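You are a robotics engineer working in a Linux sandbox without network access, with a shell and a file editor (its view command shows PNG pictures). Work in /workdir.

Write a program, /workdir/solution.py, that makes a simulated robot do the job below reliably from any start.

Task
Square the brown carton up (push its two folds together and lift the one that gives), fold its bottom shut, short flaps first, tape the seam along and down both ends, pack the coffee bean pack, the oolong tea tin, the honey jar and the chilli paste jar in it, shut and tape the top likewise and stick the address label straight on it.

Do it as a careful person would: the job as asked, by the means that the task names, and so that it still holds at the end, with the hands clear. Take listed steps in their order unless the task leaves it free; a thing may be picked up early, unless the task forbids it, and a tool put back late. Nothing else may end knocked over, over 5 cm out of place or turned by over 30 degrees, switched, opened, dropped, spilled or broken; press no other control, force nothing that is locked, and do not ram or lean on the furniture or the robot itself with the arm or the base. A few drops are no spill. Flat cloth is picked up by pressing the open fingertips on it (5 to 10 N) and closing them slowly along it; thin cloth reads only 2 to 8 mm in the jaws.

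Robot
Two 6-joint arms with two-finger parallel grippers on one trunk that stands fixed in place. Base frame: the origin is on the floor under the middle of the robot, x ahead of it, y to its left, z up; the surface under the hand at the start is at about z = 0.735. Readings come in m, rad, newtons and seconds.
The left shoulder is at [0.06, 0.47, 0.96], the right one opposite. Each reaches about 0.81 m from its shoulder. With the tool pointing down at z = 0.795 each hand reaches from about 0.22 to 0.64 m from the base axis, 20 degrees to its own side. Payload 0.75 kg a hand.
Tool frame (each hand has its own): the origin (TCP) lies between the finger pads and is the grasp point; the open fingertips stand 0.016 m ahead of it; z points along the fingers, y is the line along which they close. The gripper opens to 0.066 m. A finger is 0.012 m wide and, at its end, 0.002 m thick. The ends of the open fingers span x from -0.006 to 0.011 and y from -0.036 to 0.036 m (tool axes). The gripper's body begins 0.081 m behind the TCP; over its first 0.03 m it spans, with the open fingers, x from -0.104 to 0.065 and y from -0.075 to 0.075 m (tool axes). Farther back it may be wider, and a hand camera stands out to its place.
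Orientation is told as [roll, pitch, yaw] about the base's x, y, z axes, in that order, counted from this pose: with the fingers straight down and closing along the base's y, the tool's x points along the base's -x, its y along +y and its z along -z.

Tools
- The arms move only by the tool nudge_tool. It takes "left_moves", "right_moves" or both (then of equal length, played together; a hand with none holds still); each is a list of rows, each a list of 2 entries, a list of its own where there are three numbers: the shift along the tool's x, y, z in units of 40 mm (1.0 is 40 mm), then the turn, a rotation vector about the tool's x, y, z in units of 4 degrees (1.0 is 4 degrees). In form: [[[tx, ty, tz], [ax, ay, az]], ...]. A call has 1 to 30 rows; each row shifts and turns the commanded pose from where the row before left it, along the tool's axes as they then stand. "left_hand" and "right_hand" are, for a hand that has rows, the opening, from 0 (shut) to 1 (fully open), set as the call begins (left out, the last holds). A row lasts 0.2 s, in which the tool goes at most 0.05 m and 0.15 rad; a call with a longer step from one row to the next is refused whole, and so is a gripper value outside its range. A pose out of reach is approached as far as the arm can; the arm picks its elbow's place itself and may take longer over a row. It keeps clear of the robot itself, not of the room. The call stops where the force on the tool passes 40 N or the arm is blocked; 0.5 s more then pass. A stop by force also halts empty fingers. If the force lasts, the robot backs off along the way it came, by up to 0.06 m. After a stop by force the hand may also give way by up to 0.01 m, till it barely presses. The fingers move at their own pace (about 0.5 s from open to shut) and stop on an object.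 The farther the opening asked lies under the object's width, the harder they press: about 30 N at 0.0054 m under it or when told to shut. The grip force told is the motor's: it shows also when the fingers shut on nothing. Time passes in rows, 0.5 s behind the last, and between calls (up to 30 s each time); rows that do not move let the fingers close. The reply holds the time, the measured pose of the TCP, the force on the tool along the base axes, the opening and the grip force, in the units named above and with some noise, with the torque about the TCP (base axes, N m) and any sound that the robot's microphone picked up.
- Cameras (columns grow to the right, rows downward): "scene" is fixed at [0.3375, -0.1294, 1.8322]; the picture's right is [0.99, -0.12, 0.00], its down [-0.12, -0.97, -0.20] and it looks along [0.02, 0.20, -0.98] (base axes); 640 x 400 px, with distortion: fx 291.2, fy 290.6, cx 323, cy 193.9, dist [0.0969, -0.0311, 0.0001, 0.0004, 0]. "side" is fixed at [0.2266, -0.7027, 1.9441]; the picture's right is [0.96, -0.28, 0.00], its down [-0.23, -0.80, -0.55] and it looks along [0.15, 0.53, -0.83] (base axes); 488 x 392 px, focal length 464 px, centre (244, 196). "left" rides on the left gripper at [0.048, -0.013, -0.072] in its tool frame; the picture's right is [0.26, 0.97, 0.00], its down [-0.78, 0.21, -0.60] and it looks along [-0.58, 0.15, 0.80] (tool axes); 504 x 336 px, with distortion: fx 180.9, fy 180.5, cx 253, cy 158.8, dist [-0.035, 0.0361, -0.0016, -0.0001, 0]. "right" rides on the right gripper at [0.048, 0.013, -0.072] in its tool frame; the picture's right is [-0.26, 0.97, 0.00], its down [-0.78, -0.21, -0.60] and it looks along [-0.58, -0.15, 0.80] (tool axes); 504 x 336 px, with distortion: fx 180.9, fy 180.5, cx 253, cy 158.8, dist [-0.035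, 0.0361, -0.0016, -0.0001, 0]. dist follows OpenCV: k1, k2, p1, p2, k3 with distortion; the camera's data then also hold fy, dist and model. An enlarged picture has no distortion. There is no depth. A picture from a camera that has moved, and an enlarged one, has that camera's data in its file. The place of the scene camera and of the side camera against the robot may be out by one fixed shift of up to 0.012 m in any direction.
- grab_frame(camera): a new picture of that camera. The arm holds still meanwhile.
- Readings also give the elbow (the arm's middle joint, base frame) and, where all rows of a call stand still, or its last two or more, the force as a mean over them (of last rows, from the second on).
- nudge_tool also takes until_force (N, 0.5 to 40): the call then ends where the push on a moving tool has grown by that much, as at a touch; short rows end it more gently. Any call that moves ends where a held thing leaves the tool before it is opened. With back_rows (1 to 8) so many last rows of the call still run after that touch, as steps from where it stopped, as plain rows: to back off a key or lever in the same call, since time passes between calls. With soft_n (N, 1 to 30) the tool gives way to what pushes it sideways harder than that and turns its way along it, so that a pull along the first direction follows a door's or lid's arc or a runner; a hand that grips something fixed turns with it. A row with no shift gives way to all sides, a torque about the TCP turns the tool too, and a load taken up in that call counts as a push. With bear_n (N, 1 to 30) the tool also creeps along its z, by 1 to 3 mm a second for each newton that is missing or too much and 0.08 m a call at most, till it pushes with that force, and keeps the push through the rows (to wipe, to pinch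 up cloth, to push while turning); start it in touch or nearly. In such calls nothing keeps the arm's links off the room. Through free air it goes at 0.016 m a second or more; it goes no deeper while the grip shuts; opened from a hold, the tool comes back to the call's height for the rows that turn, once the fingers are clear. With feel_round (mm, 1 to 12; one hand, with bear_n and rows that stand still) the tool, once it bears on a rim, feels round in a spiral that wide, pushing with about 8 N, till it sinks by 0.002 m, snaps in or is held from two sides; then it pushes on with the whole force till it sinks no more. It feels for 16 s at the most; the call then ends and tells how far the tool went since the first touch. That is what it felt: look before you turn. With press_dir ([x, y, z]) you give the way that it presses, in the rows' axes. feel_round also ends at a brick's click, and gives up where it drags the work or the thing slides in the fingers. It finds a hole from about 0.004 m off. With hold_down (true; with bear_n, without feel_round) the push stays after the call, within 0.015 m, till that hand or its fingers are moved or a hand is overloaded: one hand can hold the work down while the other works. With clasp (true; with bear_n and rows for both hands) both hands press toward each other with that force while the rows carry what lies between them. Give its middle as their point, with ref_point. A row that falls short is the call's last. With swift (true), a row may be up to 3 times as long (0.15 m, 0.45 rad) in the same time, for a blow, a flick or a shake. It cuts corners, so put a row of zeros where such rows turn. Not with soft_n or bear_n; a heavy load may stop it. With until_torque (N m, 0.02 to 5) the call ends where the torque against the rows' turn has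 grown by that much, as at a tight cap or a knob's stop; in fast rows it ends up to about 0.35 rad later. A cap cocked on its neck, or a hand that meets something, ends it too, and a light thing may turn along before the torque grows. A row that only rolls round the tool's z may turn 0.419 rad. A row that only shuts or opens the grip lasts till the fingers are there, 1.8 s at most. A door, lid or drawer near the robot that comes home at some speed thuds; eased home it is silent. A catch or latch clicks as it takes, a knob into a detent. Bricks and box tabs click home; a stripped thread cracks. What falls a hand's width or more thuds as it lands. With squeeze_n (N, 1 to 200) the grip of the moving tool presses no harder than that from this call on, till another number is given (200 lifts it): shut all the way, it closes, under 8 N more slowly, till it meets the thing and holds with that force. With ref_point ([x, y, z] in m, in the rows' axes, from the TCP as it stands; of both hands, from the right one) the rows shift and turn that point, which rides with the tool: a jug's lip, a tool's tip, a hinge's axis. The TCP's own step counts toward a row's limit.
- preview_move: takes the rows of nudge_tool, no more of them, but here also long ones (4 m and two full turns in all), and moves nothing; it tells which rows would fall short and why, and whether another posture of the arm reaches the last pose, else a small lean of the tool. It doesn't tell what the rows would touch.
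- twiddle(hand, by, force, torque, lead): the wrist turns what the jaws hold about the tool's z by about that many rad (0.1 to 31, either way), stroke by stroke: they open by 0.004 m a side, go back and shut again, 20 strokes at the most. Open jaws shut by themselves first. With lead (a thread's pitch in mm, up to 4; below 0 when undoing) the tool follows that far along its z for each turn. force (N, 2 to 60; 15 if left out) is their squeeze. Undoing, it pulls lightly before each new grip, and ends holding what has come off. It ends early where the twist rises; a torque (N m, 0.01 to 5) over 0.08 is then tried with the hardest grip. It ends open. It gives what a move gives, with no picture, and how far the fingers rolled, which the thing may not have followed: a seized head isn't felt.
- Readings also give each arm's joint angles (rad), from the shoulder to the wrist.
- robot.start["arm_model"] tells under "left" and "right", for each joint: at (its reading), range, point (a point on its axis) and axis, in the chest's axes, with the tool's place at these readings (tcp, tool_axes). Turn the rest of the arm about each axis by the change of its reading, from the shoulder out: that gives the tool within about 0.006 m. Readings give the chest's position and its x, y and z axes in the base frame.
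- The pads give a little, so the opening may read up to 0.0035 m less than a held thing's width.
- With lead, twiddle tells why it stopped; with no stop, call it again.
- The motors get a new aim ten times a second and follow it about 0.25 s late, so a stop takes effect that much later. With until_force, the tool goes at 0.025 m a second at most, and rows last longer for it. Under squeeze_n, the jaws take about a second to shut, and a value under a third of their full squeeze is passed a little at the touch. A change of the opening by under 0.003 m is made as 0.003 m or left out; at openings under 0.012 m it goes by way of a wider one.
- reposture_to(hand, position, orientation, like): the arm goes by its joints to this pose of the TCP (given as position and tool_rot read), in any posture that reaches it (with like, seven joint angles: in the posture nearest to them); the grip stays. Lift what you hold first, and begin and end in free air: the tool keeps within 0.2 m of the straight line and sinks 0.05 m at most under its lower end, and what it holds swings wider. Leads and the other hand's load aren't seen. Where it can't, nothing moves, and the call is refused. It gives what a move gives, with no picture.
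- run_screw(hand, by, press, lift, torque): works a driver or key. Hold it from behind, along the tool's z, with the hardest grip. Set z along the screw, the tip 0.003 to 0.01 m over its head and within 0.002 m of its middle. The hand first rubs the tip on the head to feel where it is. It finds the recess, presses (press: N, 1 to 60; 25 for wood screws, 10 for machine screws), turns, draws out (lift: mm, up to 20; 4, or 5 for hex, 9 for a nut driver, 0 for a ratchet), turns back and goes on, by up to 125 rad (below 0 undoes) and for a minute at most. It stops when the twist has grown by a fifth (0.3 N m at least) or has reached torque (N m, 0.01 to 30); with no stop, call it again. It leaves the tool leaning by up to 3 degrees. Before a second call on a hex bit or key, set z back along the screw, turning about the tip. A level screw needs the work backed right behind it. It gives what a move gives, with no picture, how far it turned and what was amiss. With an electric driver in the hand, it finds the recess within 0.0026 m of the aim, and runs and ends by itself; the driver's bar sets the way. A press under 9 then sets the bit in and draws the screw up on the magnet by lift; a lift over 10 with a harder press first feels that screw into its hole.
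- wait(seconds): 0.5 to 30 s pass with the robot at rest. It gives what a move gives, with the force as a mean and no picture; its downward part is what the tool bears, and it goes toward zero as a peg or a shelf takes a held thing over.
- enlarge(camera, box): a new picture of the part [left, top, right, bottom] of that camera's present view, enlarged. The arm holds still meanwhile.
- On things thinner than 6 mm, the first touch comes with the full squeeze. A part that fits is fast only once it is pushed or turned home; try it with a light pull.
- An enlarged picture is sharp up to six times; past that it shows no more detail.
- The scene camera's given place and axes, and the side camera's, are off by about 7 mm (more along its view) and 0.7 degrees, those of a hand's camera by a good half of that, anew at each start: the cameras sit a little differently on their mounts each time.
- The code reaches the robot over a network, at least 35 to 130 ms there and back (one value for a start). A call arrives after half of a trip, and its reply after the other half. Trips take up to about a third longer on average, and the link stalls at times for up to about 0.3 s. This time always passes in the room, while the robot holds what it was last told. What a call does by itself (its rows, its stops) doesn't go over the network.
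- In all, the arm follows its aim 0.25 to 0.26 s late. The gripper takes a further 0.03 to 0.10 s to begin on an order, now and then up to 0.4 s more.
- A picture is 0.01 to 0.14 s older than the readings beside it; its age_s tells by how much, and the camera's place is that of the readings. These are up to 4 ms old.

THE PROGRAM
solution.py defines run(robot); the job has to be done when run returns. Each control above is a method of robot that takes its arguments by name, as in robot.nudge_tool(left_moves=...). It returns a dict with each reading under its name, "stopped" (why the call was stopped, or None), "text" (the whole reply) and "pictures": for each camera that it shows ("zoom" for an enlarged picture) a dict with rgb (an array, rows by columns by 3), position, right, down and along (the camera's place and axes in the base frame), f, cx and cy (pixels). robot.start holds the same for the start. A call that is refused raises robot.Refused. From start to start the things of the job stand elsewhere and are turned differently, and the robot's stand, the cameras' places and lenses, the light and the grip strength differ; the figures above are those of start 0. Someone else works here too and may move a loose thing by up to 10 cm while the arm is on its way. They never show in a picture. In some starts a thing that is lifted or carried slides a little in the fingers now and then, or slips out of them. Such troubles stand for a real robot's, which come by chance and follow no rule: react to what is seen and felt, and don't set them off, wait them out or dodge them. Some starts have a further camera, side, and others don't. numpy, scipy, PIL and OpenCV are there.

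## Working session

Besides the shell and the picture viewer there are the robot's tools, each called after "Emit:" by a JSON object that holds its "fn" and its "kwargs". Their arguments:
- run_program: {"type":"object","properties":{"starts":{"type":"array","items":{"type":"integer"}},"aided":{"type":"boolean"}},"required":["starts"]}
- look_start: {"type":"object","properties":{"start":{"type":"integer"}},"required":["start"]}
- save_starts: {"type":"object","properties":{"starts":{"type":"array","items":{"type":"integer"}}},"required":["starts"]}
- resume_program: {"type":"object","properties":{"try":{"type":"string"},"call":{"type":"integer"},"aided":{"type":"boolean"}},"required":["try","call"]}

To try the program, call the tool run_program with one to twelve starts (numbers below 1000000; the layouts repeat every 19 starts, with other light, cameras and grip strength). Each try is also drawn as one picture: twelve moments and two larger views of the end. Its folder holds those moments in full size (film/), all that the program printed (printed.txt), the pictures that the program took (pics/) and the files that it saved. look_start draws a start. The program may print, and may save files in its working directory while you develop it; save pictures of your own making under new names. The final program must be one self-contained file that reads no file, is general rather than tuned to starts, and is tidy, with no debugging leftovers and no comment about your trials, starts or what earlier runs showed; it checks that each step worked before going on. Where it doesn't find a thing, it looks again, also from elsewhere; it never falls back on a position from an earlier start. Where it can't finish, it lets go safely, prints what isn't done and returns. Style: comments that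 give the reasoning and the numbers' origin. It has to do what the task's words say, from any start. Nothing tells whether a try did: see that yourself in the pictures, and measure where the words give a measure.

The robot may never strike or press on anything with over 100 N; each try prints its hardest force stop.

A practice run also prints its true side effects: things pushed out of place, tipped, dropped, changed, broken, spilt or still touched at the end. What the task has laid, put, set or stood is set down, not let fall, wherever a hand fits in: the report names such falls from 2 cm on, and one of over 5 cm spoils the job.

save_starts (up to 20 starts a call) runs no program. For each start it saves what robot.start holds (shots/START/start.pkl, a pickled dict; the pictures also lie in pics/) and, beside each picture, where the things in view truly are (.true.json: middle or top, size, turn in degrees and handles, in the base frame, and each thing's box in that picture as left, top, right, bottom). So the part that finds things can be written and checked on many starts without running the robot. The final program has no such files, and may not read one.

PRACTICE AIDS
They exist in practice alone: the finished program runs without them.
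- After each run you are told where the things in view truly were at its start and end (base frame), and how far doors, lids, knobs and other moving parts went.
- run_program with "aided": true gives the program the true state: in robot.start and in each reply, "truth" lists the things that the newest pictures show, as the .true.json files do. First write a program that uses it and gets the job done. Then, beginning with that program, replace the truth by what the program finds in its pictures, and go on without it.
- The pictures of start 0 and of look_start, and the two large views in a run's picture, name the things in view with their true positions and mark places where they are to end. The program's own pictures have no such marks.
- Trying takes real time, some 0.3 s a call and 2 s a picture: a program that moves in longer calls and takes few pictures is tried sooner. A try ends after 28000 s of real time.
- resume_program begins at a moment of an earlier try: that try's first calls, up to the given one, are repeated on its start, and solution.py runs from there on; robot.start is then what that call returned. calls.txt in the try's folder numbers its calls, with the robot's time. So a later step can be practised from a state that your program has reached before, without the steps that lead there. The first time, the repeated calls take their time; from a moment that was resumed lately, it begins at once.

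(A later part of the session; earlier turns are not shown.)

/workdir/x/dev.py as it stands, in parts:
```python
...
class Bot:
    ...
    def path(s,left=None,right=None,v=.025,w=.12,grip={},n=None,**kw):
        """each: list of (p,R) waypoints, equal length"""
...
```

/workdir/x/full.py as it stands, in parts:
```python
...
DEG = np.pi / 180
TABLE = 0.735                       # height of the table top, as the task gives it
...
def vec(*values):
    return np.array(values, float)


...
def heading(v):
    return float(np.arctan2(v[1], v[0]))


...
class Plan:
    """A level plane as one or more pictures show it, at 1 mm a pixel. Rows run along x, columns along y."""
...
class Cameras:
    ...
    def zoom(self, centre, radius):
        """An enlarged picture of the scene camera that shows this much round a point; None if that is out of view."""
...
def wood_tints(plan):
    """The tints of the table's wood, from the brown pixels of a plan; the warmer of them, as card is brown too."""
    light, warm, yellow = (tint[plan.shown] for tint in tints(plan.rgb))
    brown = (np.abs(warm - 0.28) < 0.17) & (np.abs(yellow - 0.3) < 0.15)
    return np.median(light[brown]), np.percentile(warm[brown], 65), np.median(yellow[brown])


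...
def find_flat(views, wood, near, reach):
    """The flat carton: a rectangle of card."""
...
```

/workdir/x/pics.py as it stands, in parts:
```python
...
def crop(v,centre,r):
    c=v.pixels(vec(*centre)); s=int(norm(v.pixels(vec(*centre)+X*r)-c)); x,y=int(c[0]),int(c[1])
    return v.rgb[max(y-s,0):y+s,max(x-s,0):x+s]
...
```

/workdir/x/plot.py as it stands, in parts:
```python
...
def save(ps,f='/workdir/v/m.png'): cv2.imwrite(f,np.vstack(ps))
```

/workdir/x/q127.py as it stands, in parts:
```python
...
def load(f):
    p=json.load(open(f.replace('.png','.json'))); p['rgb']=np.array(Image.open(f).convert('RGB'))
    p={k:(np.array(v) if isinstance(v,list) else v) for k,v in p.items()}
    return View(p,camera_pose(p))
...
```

```bash
cd /workdir; sed -n '215,282p' runs/123_start145/calls.txt | awk '{printf "%s:%s:%s ", $1,$2,substr($4,1,1)}'; echo; ls runs/123_start145/pics/*zoom.png | xargs -n1 basename | tr -d 'zom_.png' | tr '\n' ' '; echo; ls runs/123_start145/film; sed -n '/    def push(/,/def lay_down/p' src/d_steps.py; sed -n '/def in_place/,/def steps/p;/def work_place/,/def make_room/p' src/d_steps.py; sed -n '/^def flap_push/,/^class Job/p' src/d_steps.py | head -16
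```

```text
215:416.4:n 216:417.6:n 217:418.6:n 218:418.7:e 219:420.3:n 220:421.7:n 221:422.7:n 222:422.8:e 223:424.1:n 224:427.7:n 225:429.1:n 226:432.3:n 227:434.3:n 228:440.5:n 229:443.1:n 230:447.3:n 231:448.5:n 232:450.2:n 233:451.6:n 234:453.8:n 235:455.4:w 236:460.0:n 237:464.0:n 238:469.6:n 239:469.7:e 240:473.6:n 241:477.4:n 242:482.6:n 243:482.6:e 244:484.0:n 245:485.0:n 246:486.6:n 247:491.6:n 248:492.8:n 249:492.8:e 250:494.8:n 251:496.2:n 252:499.0:n 253:501.2:n 254:501.3:e 255:502.6:n 256:503.6:n 257:504.6:n 258:506.2:n 259:509.8:n 260:509.9:e 261:512.1:w 262:518.1:n 263:522.1:n 264:523.1:n 265:528.1:n 266:528.2:e 267:533.4:n 268:538.6:n 269:538.7:e 270:540.0:n 271:541.0:n 272:542.6:n 273:546.2:n 274:547.4:n 275:547.5:e 276:549.7:w 277:553.5:n 278:558.5:n 279:558.6:e 280:561.3:w 281:561.4:e 282:564.1:w 
004 005 006 007 008 009 010 011 012 013 122 124 125 126 127 128 129 130 131 132 133 137 163 166 183 188 194 199 215 219 223 226 242 247 254 258 277 282 288 293 300 306 310 316 320 322 
00_0s.png
01_34s.png
02_59s.png
03_80s.png
04_110s.png
05_147s.png
06_186s.png
07_246s.png
08_310s.png
09_365s.png
10_455s.png
11_564s.png
    def push(self, plan, opening=0):
        """Two fingertips on the walls slide and turn the carton. plan(top) gives the touches, each (wall's normal,
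        place along it), the angle and the shift."""
        def routes_of(_, option):
            dip, rolls = option
            top, half = self.eyes.carton.lid()
            touches, angle, shift = plan(top)
            touches = sorted(touches, key=lambda t: -(rot_z(angle / 2) @ top[1] @ (t[0] * half + t[1]))[1])

            def tips(t, gap, up):
                axes = rot_z(angle * t) @ top[1]
                swivel = heading(axes[:, 0]) / DEG if opening else 0
                return {hand: posed(aimed(swivel - 90 * side, dip, roll), POINT, top[0] + shift * t + Z * up + axes @ (
                            along + out * (half + gap + 0.005 + 0.007 * abs((axes @ out)[0]))))
                        for (hand, side), roll, (out, along) in zip(SIDE.items(), rolls, touches)}

            stops = [(0, 0.012, 0.04), (0, 0.012, -0.018)] + [(t, 0, -0.018) for t in np.linspace(0, 1, 9)]
            return by_hand([tips(*stop) for stop in stops + [(1, 0.012, -0.018), (1, 0.015, 0.04)]])

        top, _, routes = self.begin("carton", [(dip, rolls) for dip in (55, 45, 36, 28) for rolls in ROLLS], routes_of, "move the carton", opening)
        self.play(routes, 1, 3, step=0.015)
        self.play(routes, 3, step=0.012)
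        lid = self.eyes.carton.lid()[0]
        _, angle, shift = plan(lid)
        self.eyes.expect(top=(lid[0] + shift + rot_z(angle) @ (top[0] - lid[0]), rot_z(angle) @ top[1]))

    def turn(self, out, yaw, to):
        """Turns the carton to the heading `yaw`, by pushing on two walls like a spanner."""
        def plan(top):
            angle = wrap(yaw - heading(top[1][:, 0]))
            along = np.cross(Z, out) * np.sign(angle) * (0.06 if out[0] else 0.045)
            return [(out, along), (-out, -along)], angle, (to[0] - top[0]) * (X + Y)

        self.push(plan)

    def turn_round(self):
        """Turns the carton by half a turn, in two strokes. Its frame is then turned back, as it looks the same."""
        to = self.work_place(True)
        if abs(heading(self.look("carton")[1][:, 0])) < 70 * DEG:
            self.turn(X, 100 * DEG, to)
        elif abs(heading(self.eyes.carton.top[1][:, 0])) < 150 * DEG:
            self.turn(Y, np.pi, to)
        if abs(heading(self.look("carton")[1][:, 0])) > 150 * DEG:
            at, axes = self.eyes.carton.top
            self.eyes.carton = self.eyes.carton._replace(top=(at, axes @ rot_z(np.pi)))
            self.turns += 1

    def shove(self, taping=False):
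        """Pushes the standing carton to within 15 mm and 6 degrees of the work place: sideways first, then ahead or back."""
        to = self.work_place(taping)

        def off(top):
            return (to[0] - top[0]) * (X + Y), -heading(top[1][:, 0])

        for _ in range(4):
            shift, askew = off(self.look("carton"))
            out = -np.sign(shift[0]) * X
            if abs(askew) > 25 * DEG:
                self.turn(Y, 0, to)
            elif abs(shift[1]) > 0.015 or abs(askew) > 6 * DEG:
                self.push(lambda top: ([(Y, 0 * X), (-Y, 0 * X)], off(top)[1], off(top)[0] * Y), MAX_OPENING)
            elif abs(shift[0]) > 0.015:
                self.push(lambda top: ([(out, Y * 0.08), (out, -Y * 0.08)], off(top)[1], off(top)[0] * X))
            else:
                return

    def lay_down(self):
    def work_place(self, taping=False):
        """Where the standing carton is worked on: as near to the middle, 0.4 m ahead, as the other things allow.

        There both arms reach all flaps, and the shoulder can still lift the gun (it cannot beyond 0.65 m). The margins
        are the room that a hand needs beside the carton: to the feeder, the goods, the gun and the table's edge."""
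        at = {name: pose[0][1] for name, pose in self.eyes.at.items()}
        height = self.eyes.carton.top[0][2] if not self.eyes.carton.lies() else BOTTOM_UP
        y = max(0.02, at["label"] + 0.4 if height < 0.9 else 0)
        if not taping:
            y = min(y, 0.09, *(at[name] - 0.31 for name in GOODS if name not in self.packed))
        x = max(0.4, self.eyes.corner[0] + 0.085)
        return vec(x, max(y, at["gun"] + 0.2, x - 0.415), height), np.eye(3)

    # ------------------------------------------------------------ squaring

    def make_room(self, good):
    def in_place(self):
        """Whether the carton stands near enough to the work place for the hands to reach all its flaps."""
        top = self.seen().top
        return norm(top[0] - self.work_place()[0]) < 0.025 and abs(heading(top[1][:, 0])) < 7 * DEG

    def steps(self):
def flap_push(top, out, head, along, roll, angles, steepest=50):
    """Shut fingertips that push a flap through the angles, 60 mm from its hinge and shifted by `along`.

    The hand dips more as the flap goes down, so that its body stays over the wall."""
    return [tip_at(top, aimed(head, np.clip(28 + a / 4, 28, steepest), roll),
                   on_flap(out, a, 0.06 - 0.008 * np.clip(a / 90, 0, 1)) + along) for a in angles]


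def by_hand(stops):
    """Routes out of a list of stops, each a pose for both hands."""
    return {hand: [stop[hand] for stop in stops] for hand in HANDS}


class Job:
```

```bash
cd /workdir; python3 - <<'E'
from PIL import Image
import glob
fs=sorted(glob.glob('runs/123_start145/pics/*zoom.png'))
ims=[Image.open(f).convert('RGB') for f in fs[-7:-3]]
f=sorted(glob.glob('runs/123_start145/film/*'))
print(fs[-7:],f[10])
ims.insert(3,Image.open(f[10]).convert('RGB').crop((230,70,530,260)))
W=500
ims=[i.resize((W,int(i.height*W/i.width))) for i in ims]
H=max(i.height for i in ims)
m=Image.new('RGB',(3*W,2*H))
for k,i in enumerate(ims): m.paste(i,(k%3*W,k//3*H))
m.save('v/m.png')
E
```

```text
['runs/123_start145/pics/293_zoom.png', 'runs/123_start145/pics/300_zoom.png', 'runs/123_start145/pics/306_zoom.png', 'runs/123_start145/pics/310_zoom.png', 'runs/123_start145/pics/316_zoom.png', 'runs/123_start145/pics/320_zoom.png', 'runs/123_start145/pics/322_zoom.png'] runs/123_start145/film/10_455s.png
```

View /workdir/v/m.png

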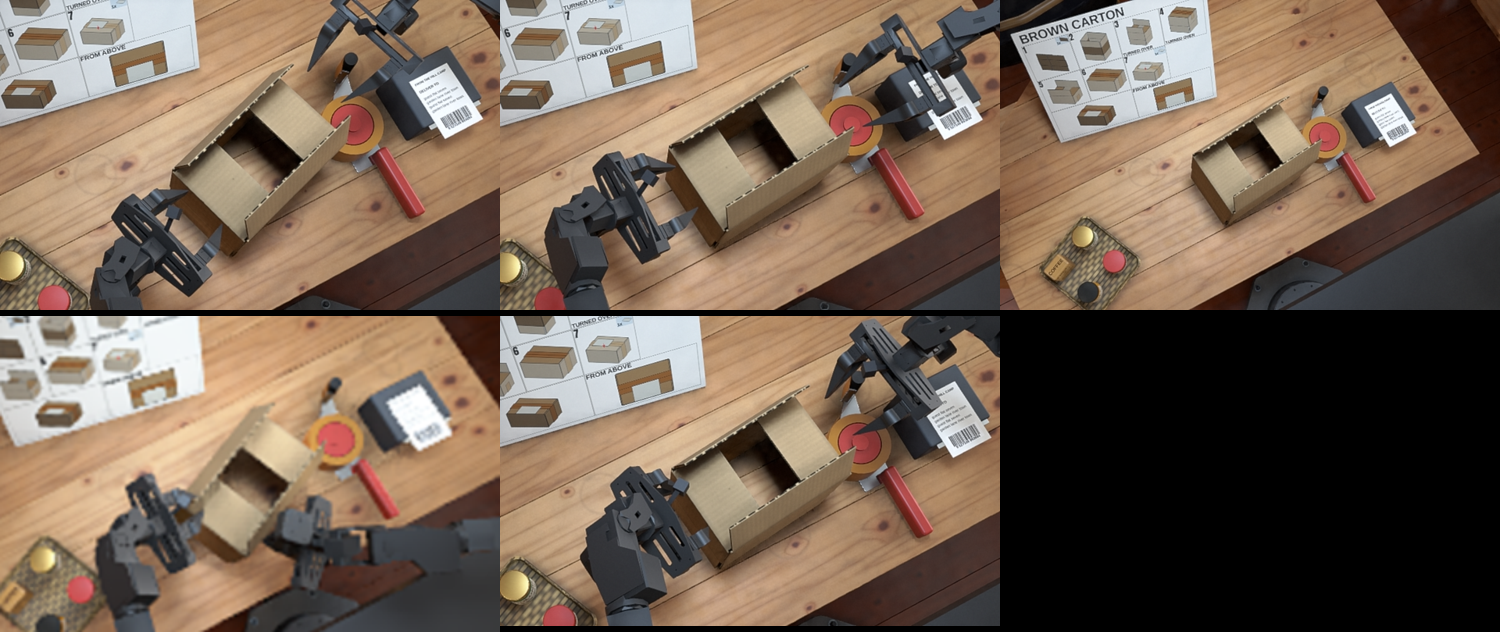

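```bash
cd /workdir; cat > x/f141.py <<'E'
import sys; sys.path.insert(0,'/workdir/x')
from q127 import *
for n in (133,146,186,204,215,223,255,274,285,315,342,377,406):
    v=load(f'runs/123_start141/pics/{n}_zoom.png'); wood=wood_tints(Plan([v],vec(0.48,0.1,TABLE),(0.17,0.5)))
    s,f=find_flat([v],wood,vec(0.42,0.1,TABLE),(0.3,0.35))
    print(n,round(s,2),np.round(f[0],3),round(heading(f[1][:,0])/DEG,1))
E
./build.py -; python3 x/f141.py; python3 - <<'E'
from PIL import Image
fs=[f'/workdir/runs/123_start141/pics/{n}_zoom.png' for n in (146,156,186,223,230,377)]
W=440
ims=[Image.open(f).convert('RGB') for f in fs]
ims=[i.resize((W,int(i.height*W/i.width))) for i in ims]
H=max(i.height for i in ims)
m=Image.new('RGB',(3*W,2*H))
for k,i in enumerate(ims): m.paste(i,(k%3*W,k//3*H))
m.save('/workdir/v/m.png')
E
grep -h "FLAT \|CHOICE squeeze" runs/10[47]_*/log.txt | awk '/CHOICE/{c=$5" "$6$7$8} /FLAT/{printf "%s|%s ", c, $2}'; echo; grep -c "CHOICE squeeze" runs/10[47]_*/log.txt | cut -d: -f2 | sort | uniq -c; sed -n 15,27p src/d_steps.py | cut -c1-200; grep -n "heights" src/d_steps.py | cut -c1-220; grep -n '"square the carton' src/d_steps.py | cut -c1-200
```

```text
133 0.9 [0.366 0.094 0.74 ] -2.2
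146 0.79 [0.409 0.096 0.74 ] -11.6
186 0.91 [0.419 0.093 0.74 ] -11.6
204 0.89 [0.46  0.097 0.74 ] 4.9
215 0.92 [0.463 0.104 0.74 ] 4.4
223 0.94 [0.464 0.094 0.74 ] 7.2
255 0.93 [0.464 0.118 0.74 ] 8.5
274 0.94 [0.466 0.102 0.74 ] 6.0
285 0.94 [0.467 0.095 0.74 ] 6.4
315 0.94 [0.47  0.118 0.74 ] 7.6
342 0.87 [0.462 0.108 0.74 ] 4.4
377 0.92 [0.458 0.13  0.74 ] 6.7
406 0.98 [0.461 0.127 0.74 ] 6.5
1.0 (0,-0.03,1)|367.8 0.34 (0.06,0,1)|367.3 1.0 (0.03,-0.03,1)|365.5 1.0 (0,0,1)|368.2 0.8 (0.03,0.03,1)|367.9 1.0 (0,-0.03,1)|367.3 1.0 (0,-0.03,1)|368.3 1.0 (0,-0.03,1)|368.2 1.0 (0,0,1)|368.2 1.0 (0.06,-0.03,1)|367.4 1.0 (0.03,-0.03,1)|366.8 
      2 0
     11 1
                     + [[0.07, -0.035, 0, 0.025], [0.1, -0.055, 0, 0.022]])
LEVERED = 0.0236                    # the gun's handle reads 21.6 to 23 mm; more, and it is prising the fingers apart

# Squaring is worked out in a frame on the table, in the middle of the flat carton's left fold. From there its lower
# layer runs to the right: a long wall (0.22 m), which stays on the table, and a short one (0.15 m) that ends at the
# right fold. That fold lies 5 mm higher than the left, so it is the one that gives when the two are pushed together,
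# provided the left is held below 3.5 mm. Both short walls then rise, by what is called the wall angle here.
FINGER_ENDS = np.array([[x, y, TIP] for x in (-0.006, 0.007) for y in (-0.035, -0.033, 0.033, 0.035)])
LEFT_CORNER = vec(-0.005, 0.033, TIP)       # the corner of a fingertip with which the left hand holds the left fold
# How the left hand stands there as the wall rises toward it. It begins tilted, so that only that corner is down, and
# then swings round and leans back, out of the wall's way. Columns: wall angle; height, roll, tilt, swing, lean.
AT_FOLD = np.array([(20, 0, -12, 28, 45, 0), (30, 0.003, -8, 28, 60, 4), (45, 0.005, 0, 22, 85, 18),
                    (60, 0.005, 0, 10, 90, 28), (75, 0.005, 0, 0, 90, 35), (88, 0.005, 0, 0, 90, 40)])
174:        self.heights = cycle((0, -0.001, 0.0007))
258:        table, heights = self.eyes.take_stock()
266:        sights, left = cameras.calibrate(table, heights, looks)
360:            self.squeeze(next(self.heights))
370:        The card is 3.5 mm thick, so the fingertips' heights are felt on the table first. The right one goes `higher`."""
1226:                ("square the carton up", self.square, lambda: seen().skew < 8, 6),
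```

View /workdir/v/m.png

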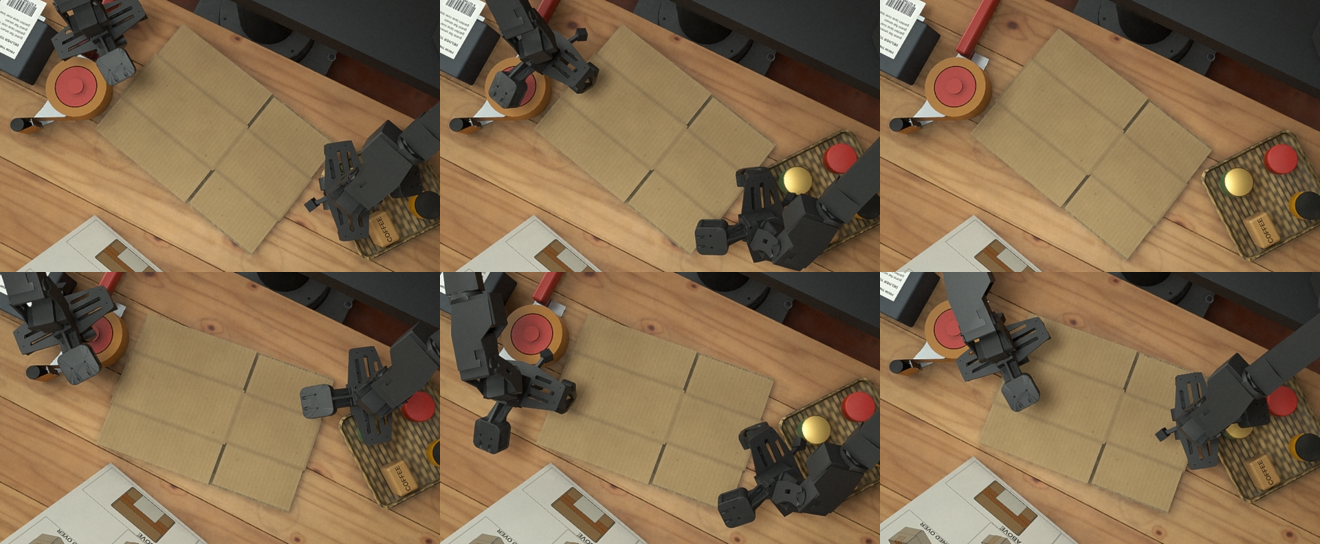

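```bash
cd /workdir && ls && wc -l src/*.py && grep -n "def " src/d_steps.py | head -80
```

```text
L
S
__pycache__
build.py
dry
e1.py
e2.py
e3.py
log.txt
mont.py
pics
runs
shots
solution.py
src
start0
v
x
   213 src/a_math.py
   512 src/b_rig.py
   211 src/c1_view.py
   143 src/c2_cameras.py
   174 src/c3_eyes.py
   179 src/c4_carton.py
   223 src/c5_eyes.py
  1239 src/d_steps.py
    18 src/e_run.py
  2912 total
33:def left_at_fold(along, angle, gap, least=0.0, late=1.0):
42:def inner_tip(roll):
47:def right_fold(along, angle, reach=0.15):
52:def right_at_fold(along, angle, gap, roll):
57:def at_folds(fold, option, angle, gap, up=0.0):
67:def squeezing(fold, option):
74:def astride(along, angle, gap, roll, tilt, pitch):
97:    def fold_at(self, share=1.0):
101:    def together(self, rig, angle, down=-1.0, away=0.0, up=0.0):
114:    def alone(self, rig, angle, down, more=0.0):
120:    def back(self, rig, more=0.0):
125:    def routes(self, rig):
134:def aimed(head, dip, roll):
139:def tip_at(frame, axes, at):
144:def drawn_back(pose, distance):
148:def flap_push(top, out, head, along, roll, angles, steepest=50):
156:def by_hand(stops):
164:    def __init__(self, rig, eyes):
176:    def look(self, name, wide=False):
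190:    def step_aside(self, hand, name):
194:        def hides(q):
207:    def look_from(self, hand, name):
220:    def begin(self, name, options, routes_of, what, opening, skip=()):
234:    def seen(self):
239:    def play(self, routes, first, last=None, **how):
243:    def park(self, *hands):
251:    def get_ready(self):
276:    def work_place(self, taping=False):
291:    def make_room(self, good):
301:        def merit(flat):
309:        def gaps(flats, balls):
312:        def fit(flats):
315:        def target(flat):
332:        def routes_of(_, option):
355:    def square(self):
367:    def squeeze(self, higher):
374:        def hands(option, *stop):
377:        def routes_of(_, option):
384:        def span():
387:        def told():  # DEV
431:    def openings(self, fold, skew):
436:        def is_free(shift):
446:    def room_to_open(self, fold, skew, enough):
450:    def open_out(self):
484:    def line_up(self):
486:        def plan(top):
498:    def fold_short(self, start=-25):
500:        def routes_of(top, rolls):
509:    def fold_long(self):
518:        def fork(option, short, long=0):
522:        def routes_of(top, option):
532:        def over_top(hand):
548:        def turned(*angles):
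551:        def free_left():
556:        def on_left_flap(option):
579:        def near(option):
597:        def far(option):
609:    def bend_long(self, start, end):
613:        def routes_of(top, option):
629:    def hold(self):
631:        def routes_of(top, option):
641:    def gun_on_its_nose(gun, at, angle, tilt=0.0):
646:    def note_gun(self, gun):
653:    def gun_is_home(self):
660:    def drag_gun(self):
664:        def routes_of(gun, along):
678:    def take_gun(self):
685:        def routes_of(gun, _):
703:    def feel_gun(self):
713:    def check_gun(self):
717:    def return_gun(self):
721:        def way_down(tilt):
737:    def strip(self):
746:        def gun(s, z, lean):
751:        def up_the_wall(lean, more=0.0):
755:        def along_the_top(lean, more=0.0):
759:        def choose(leans, route_of, roll):
767:        def stroke(route_of, lean, speed, rips):
811:    def push(self, plan, opening=0):
814:        def routes_of(_, option):
```

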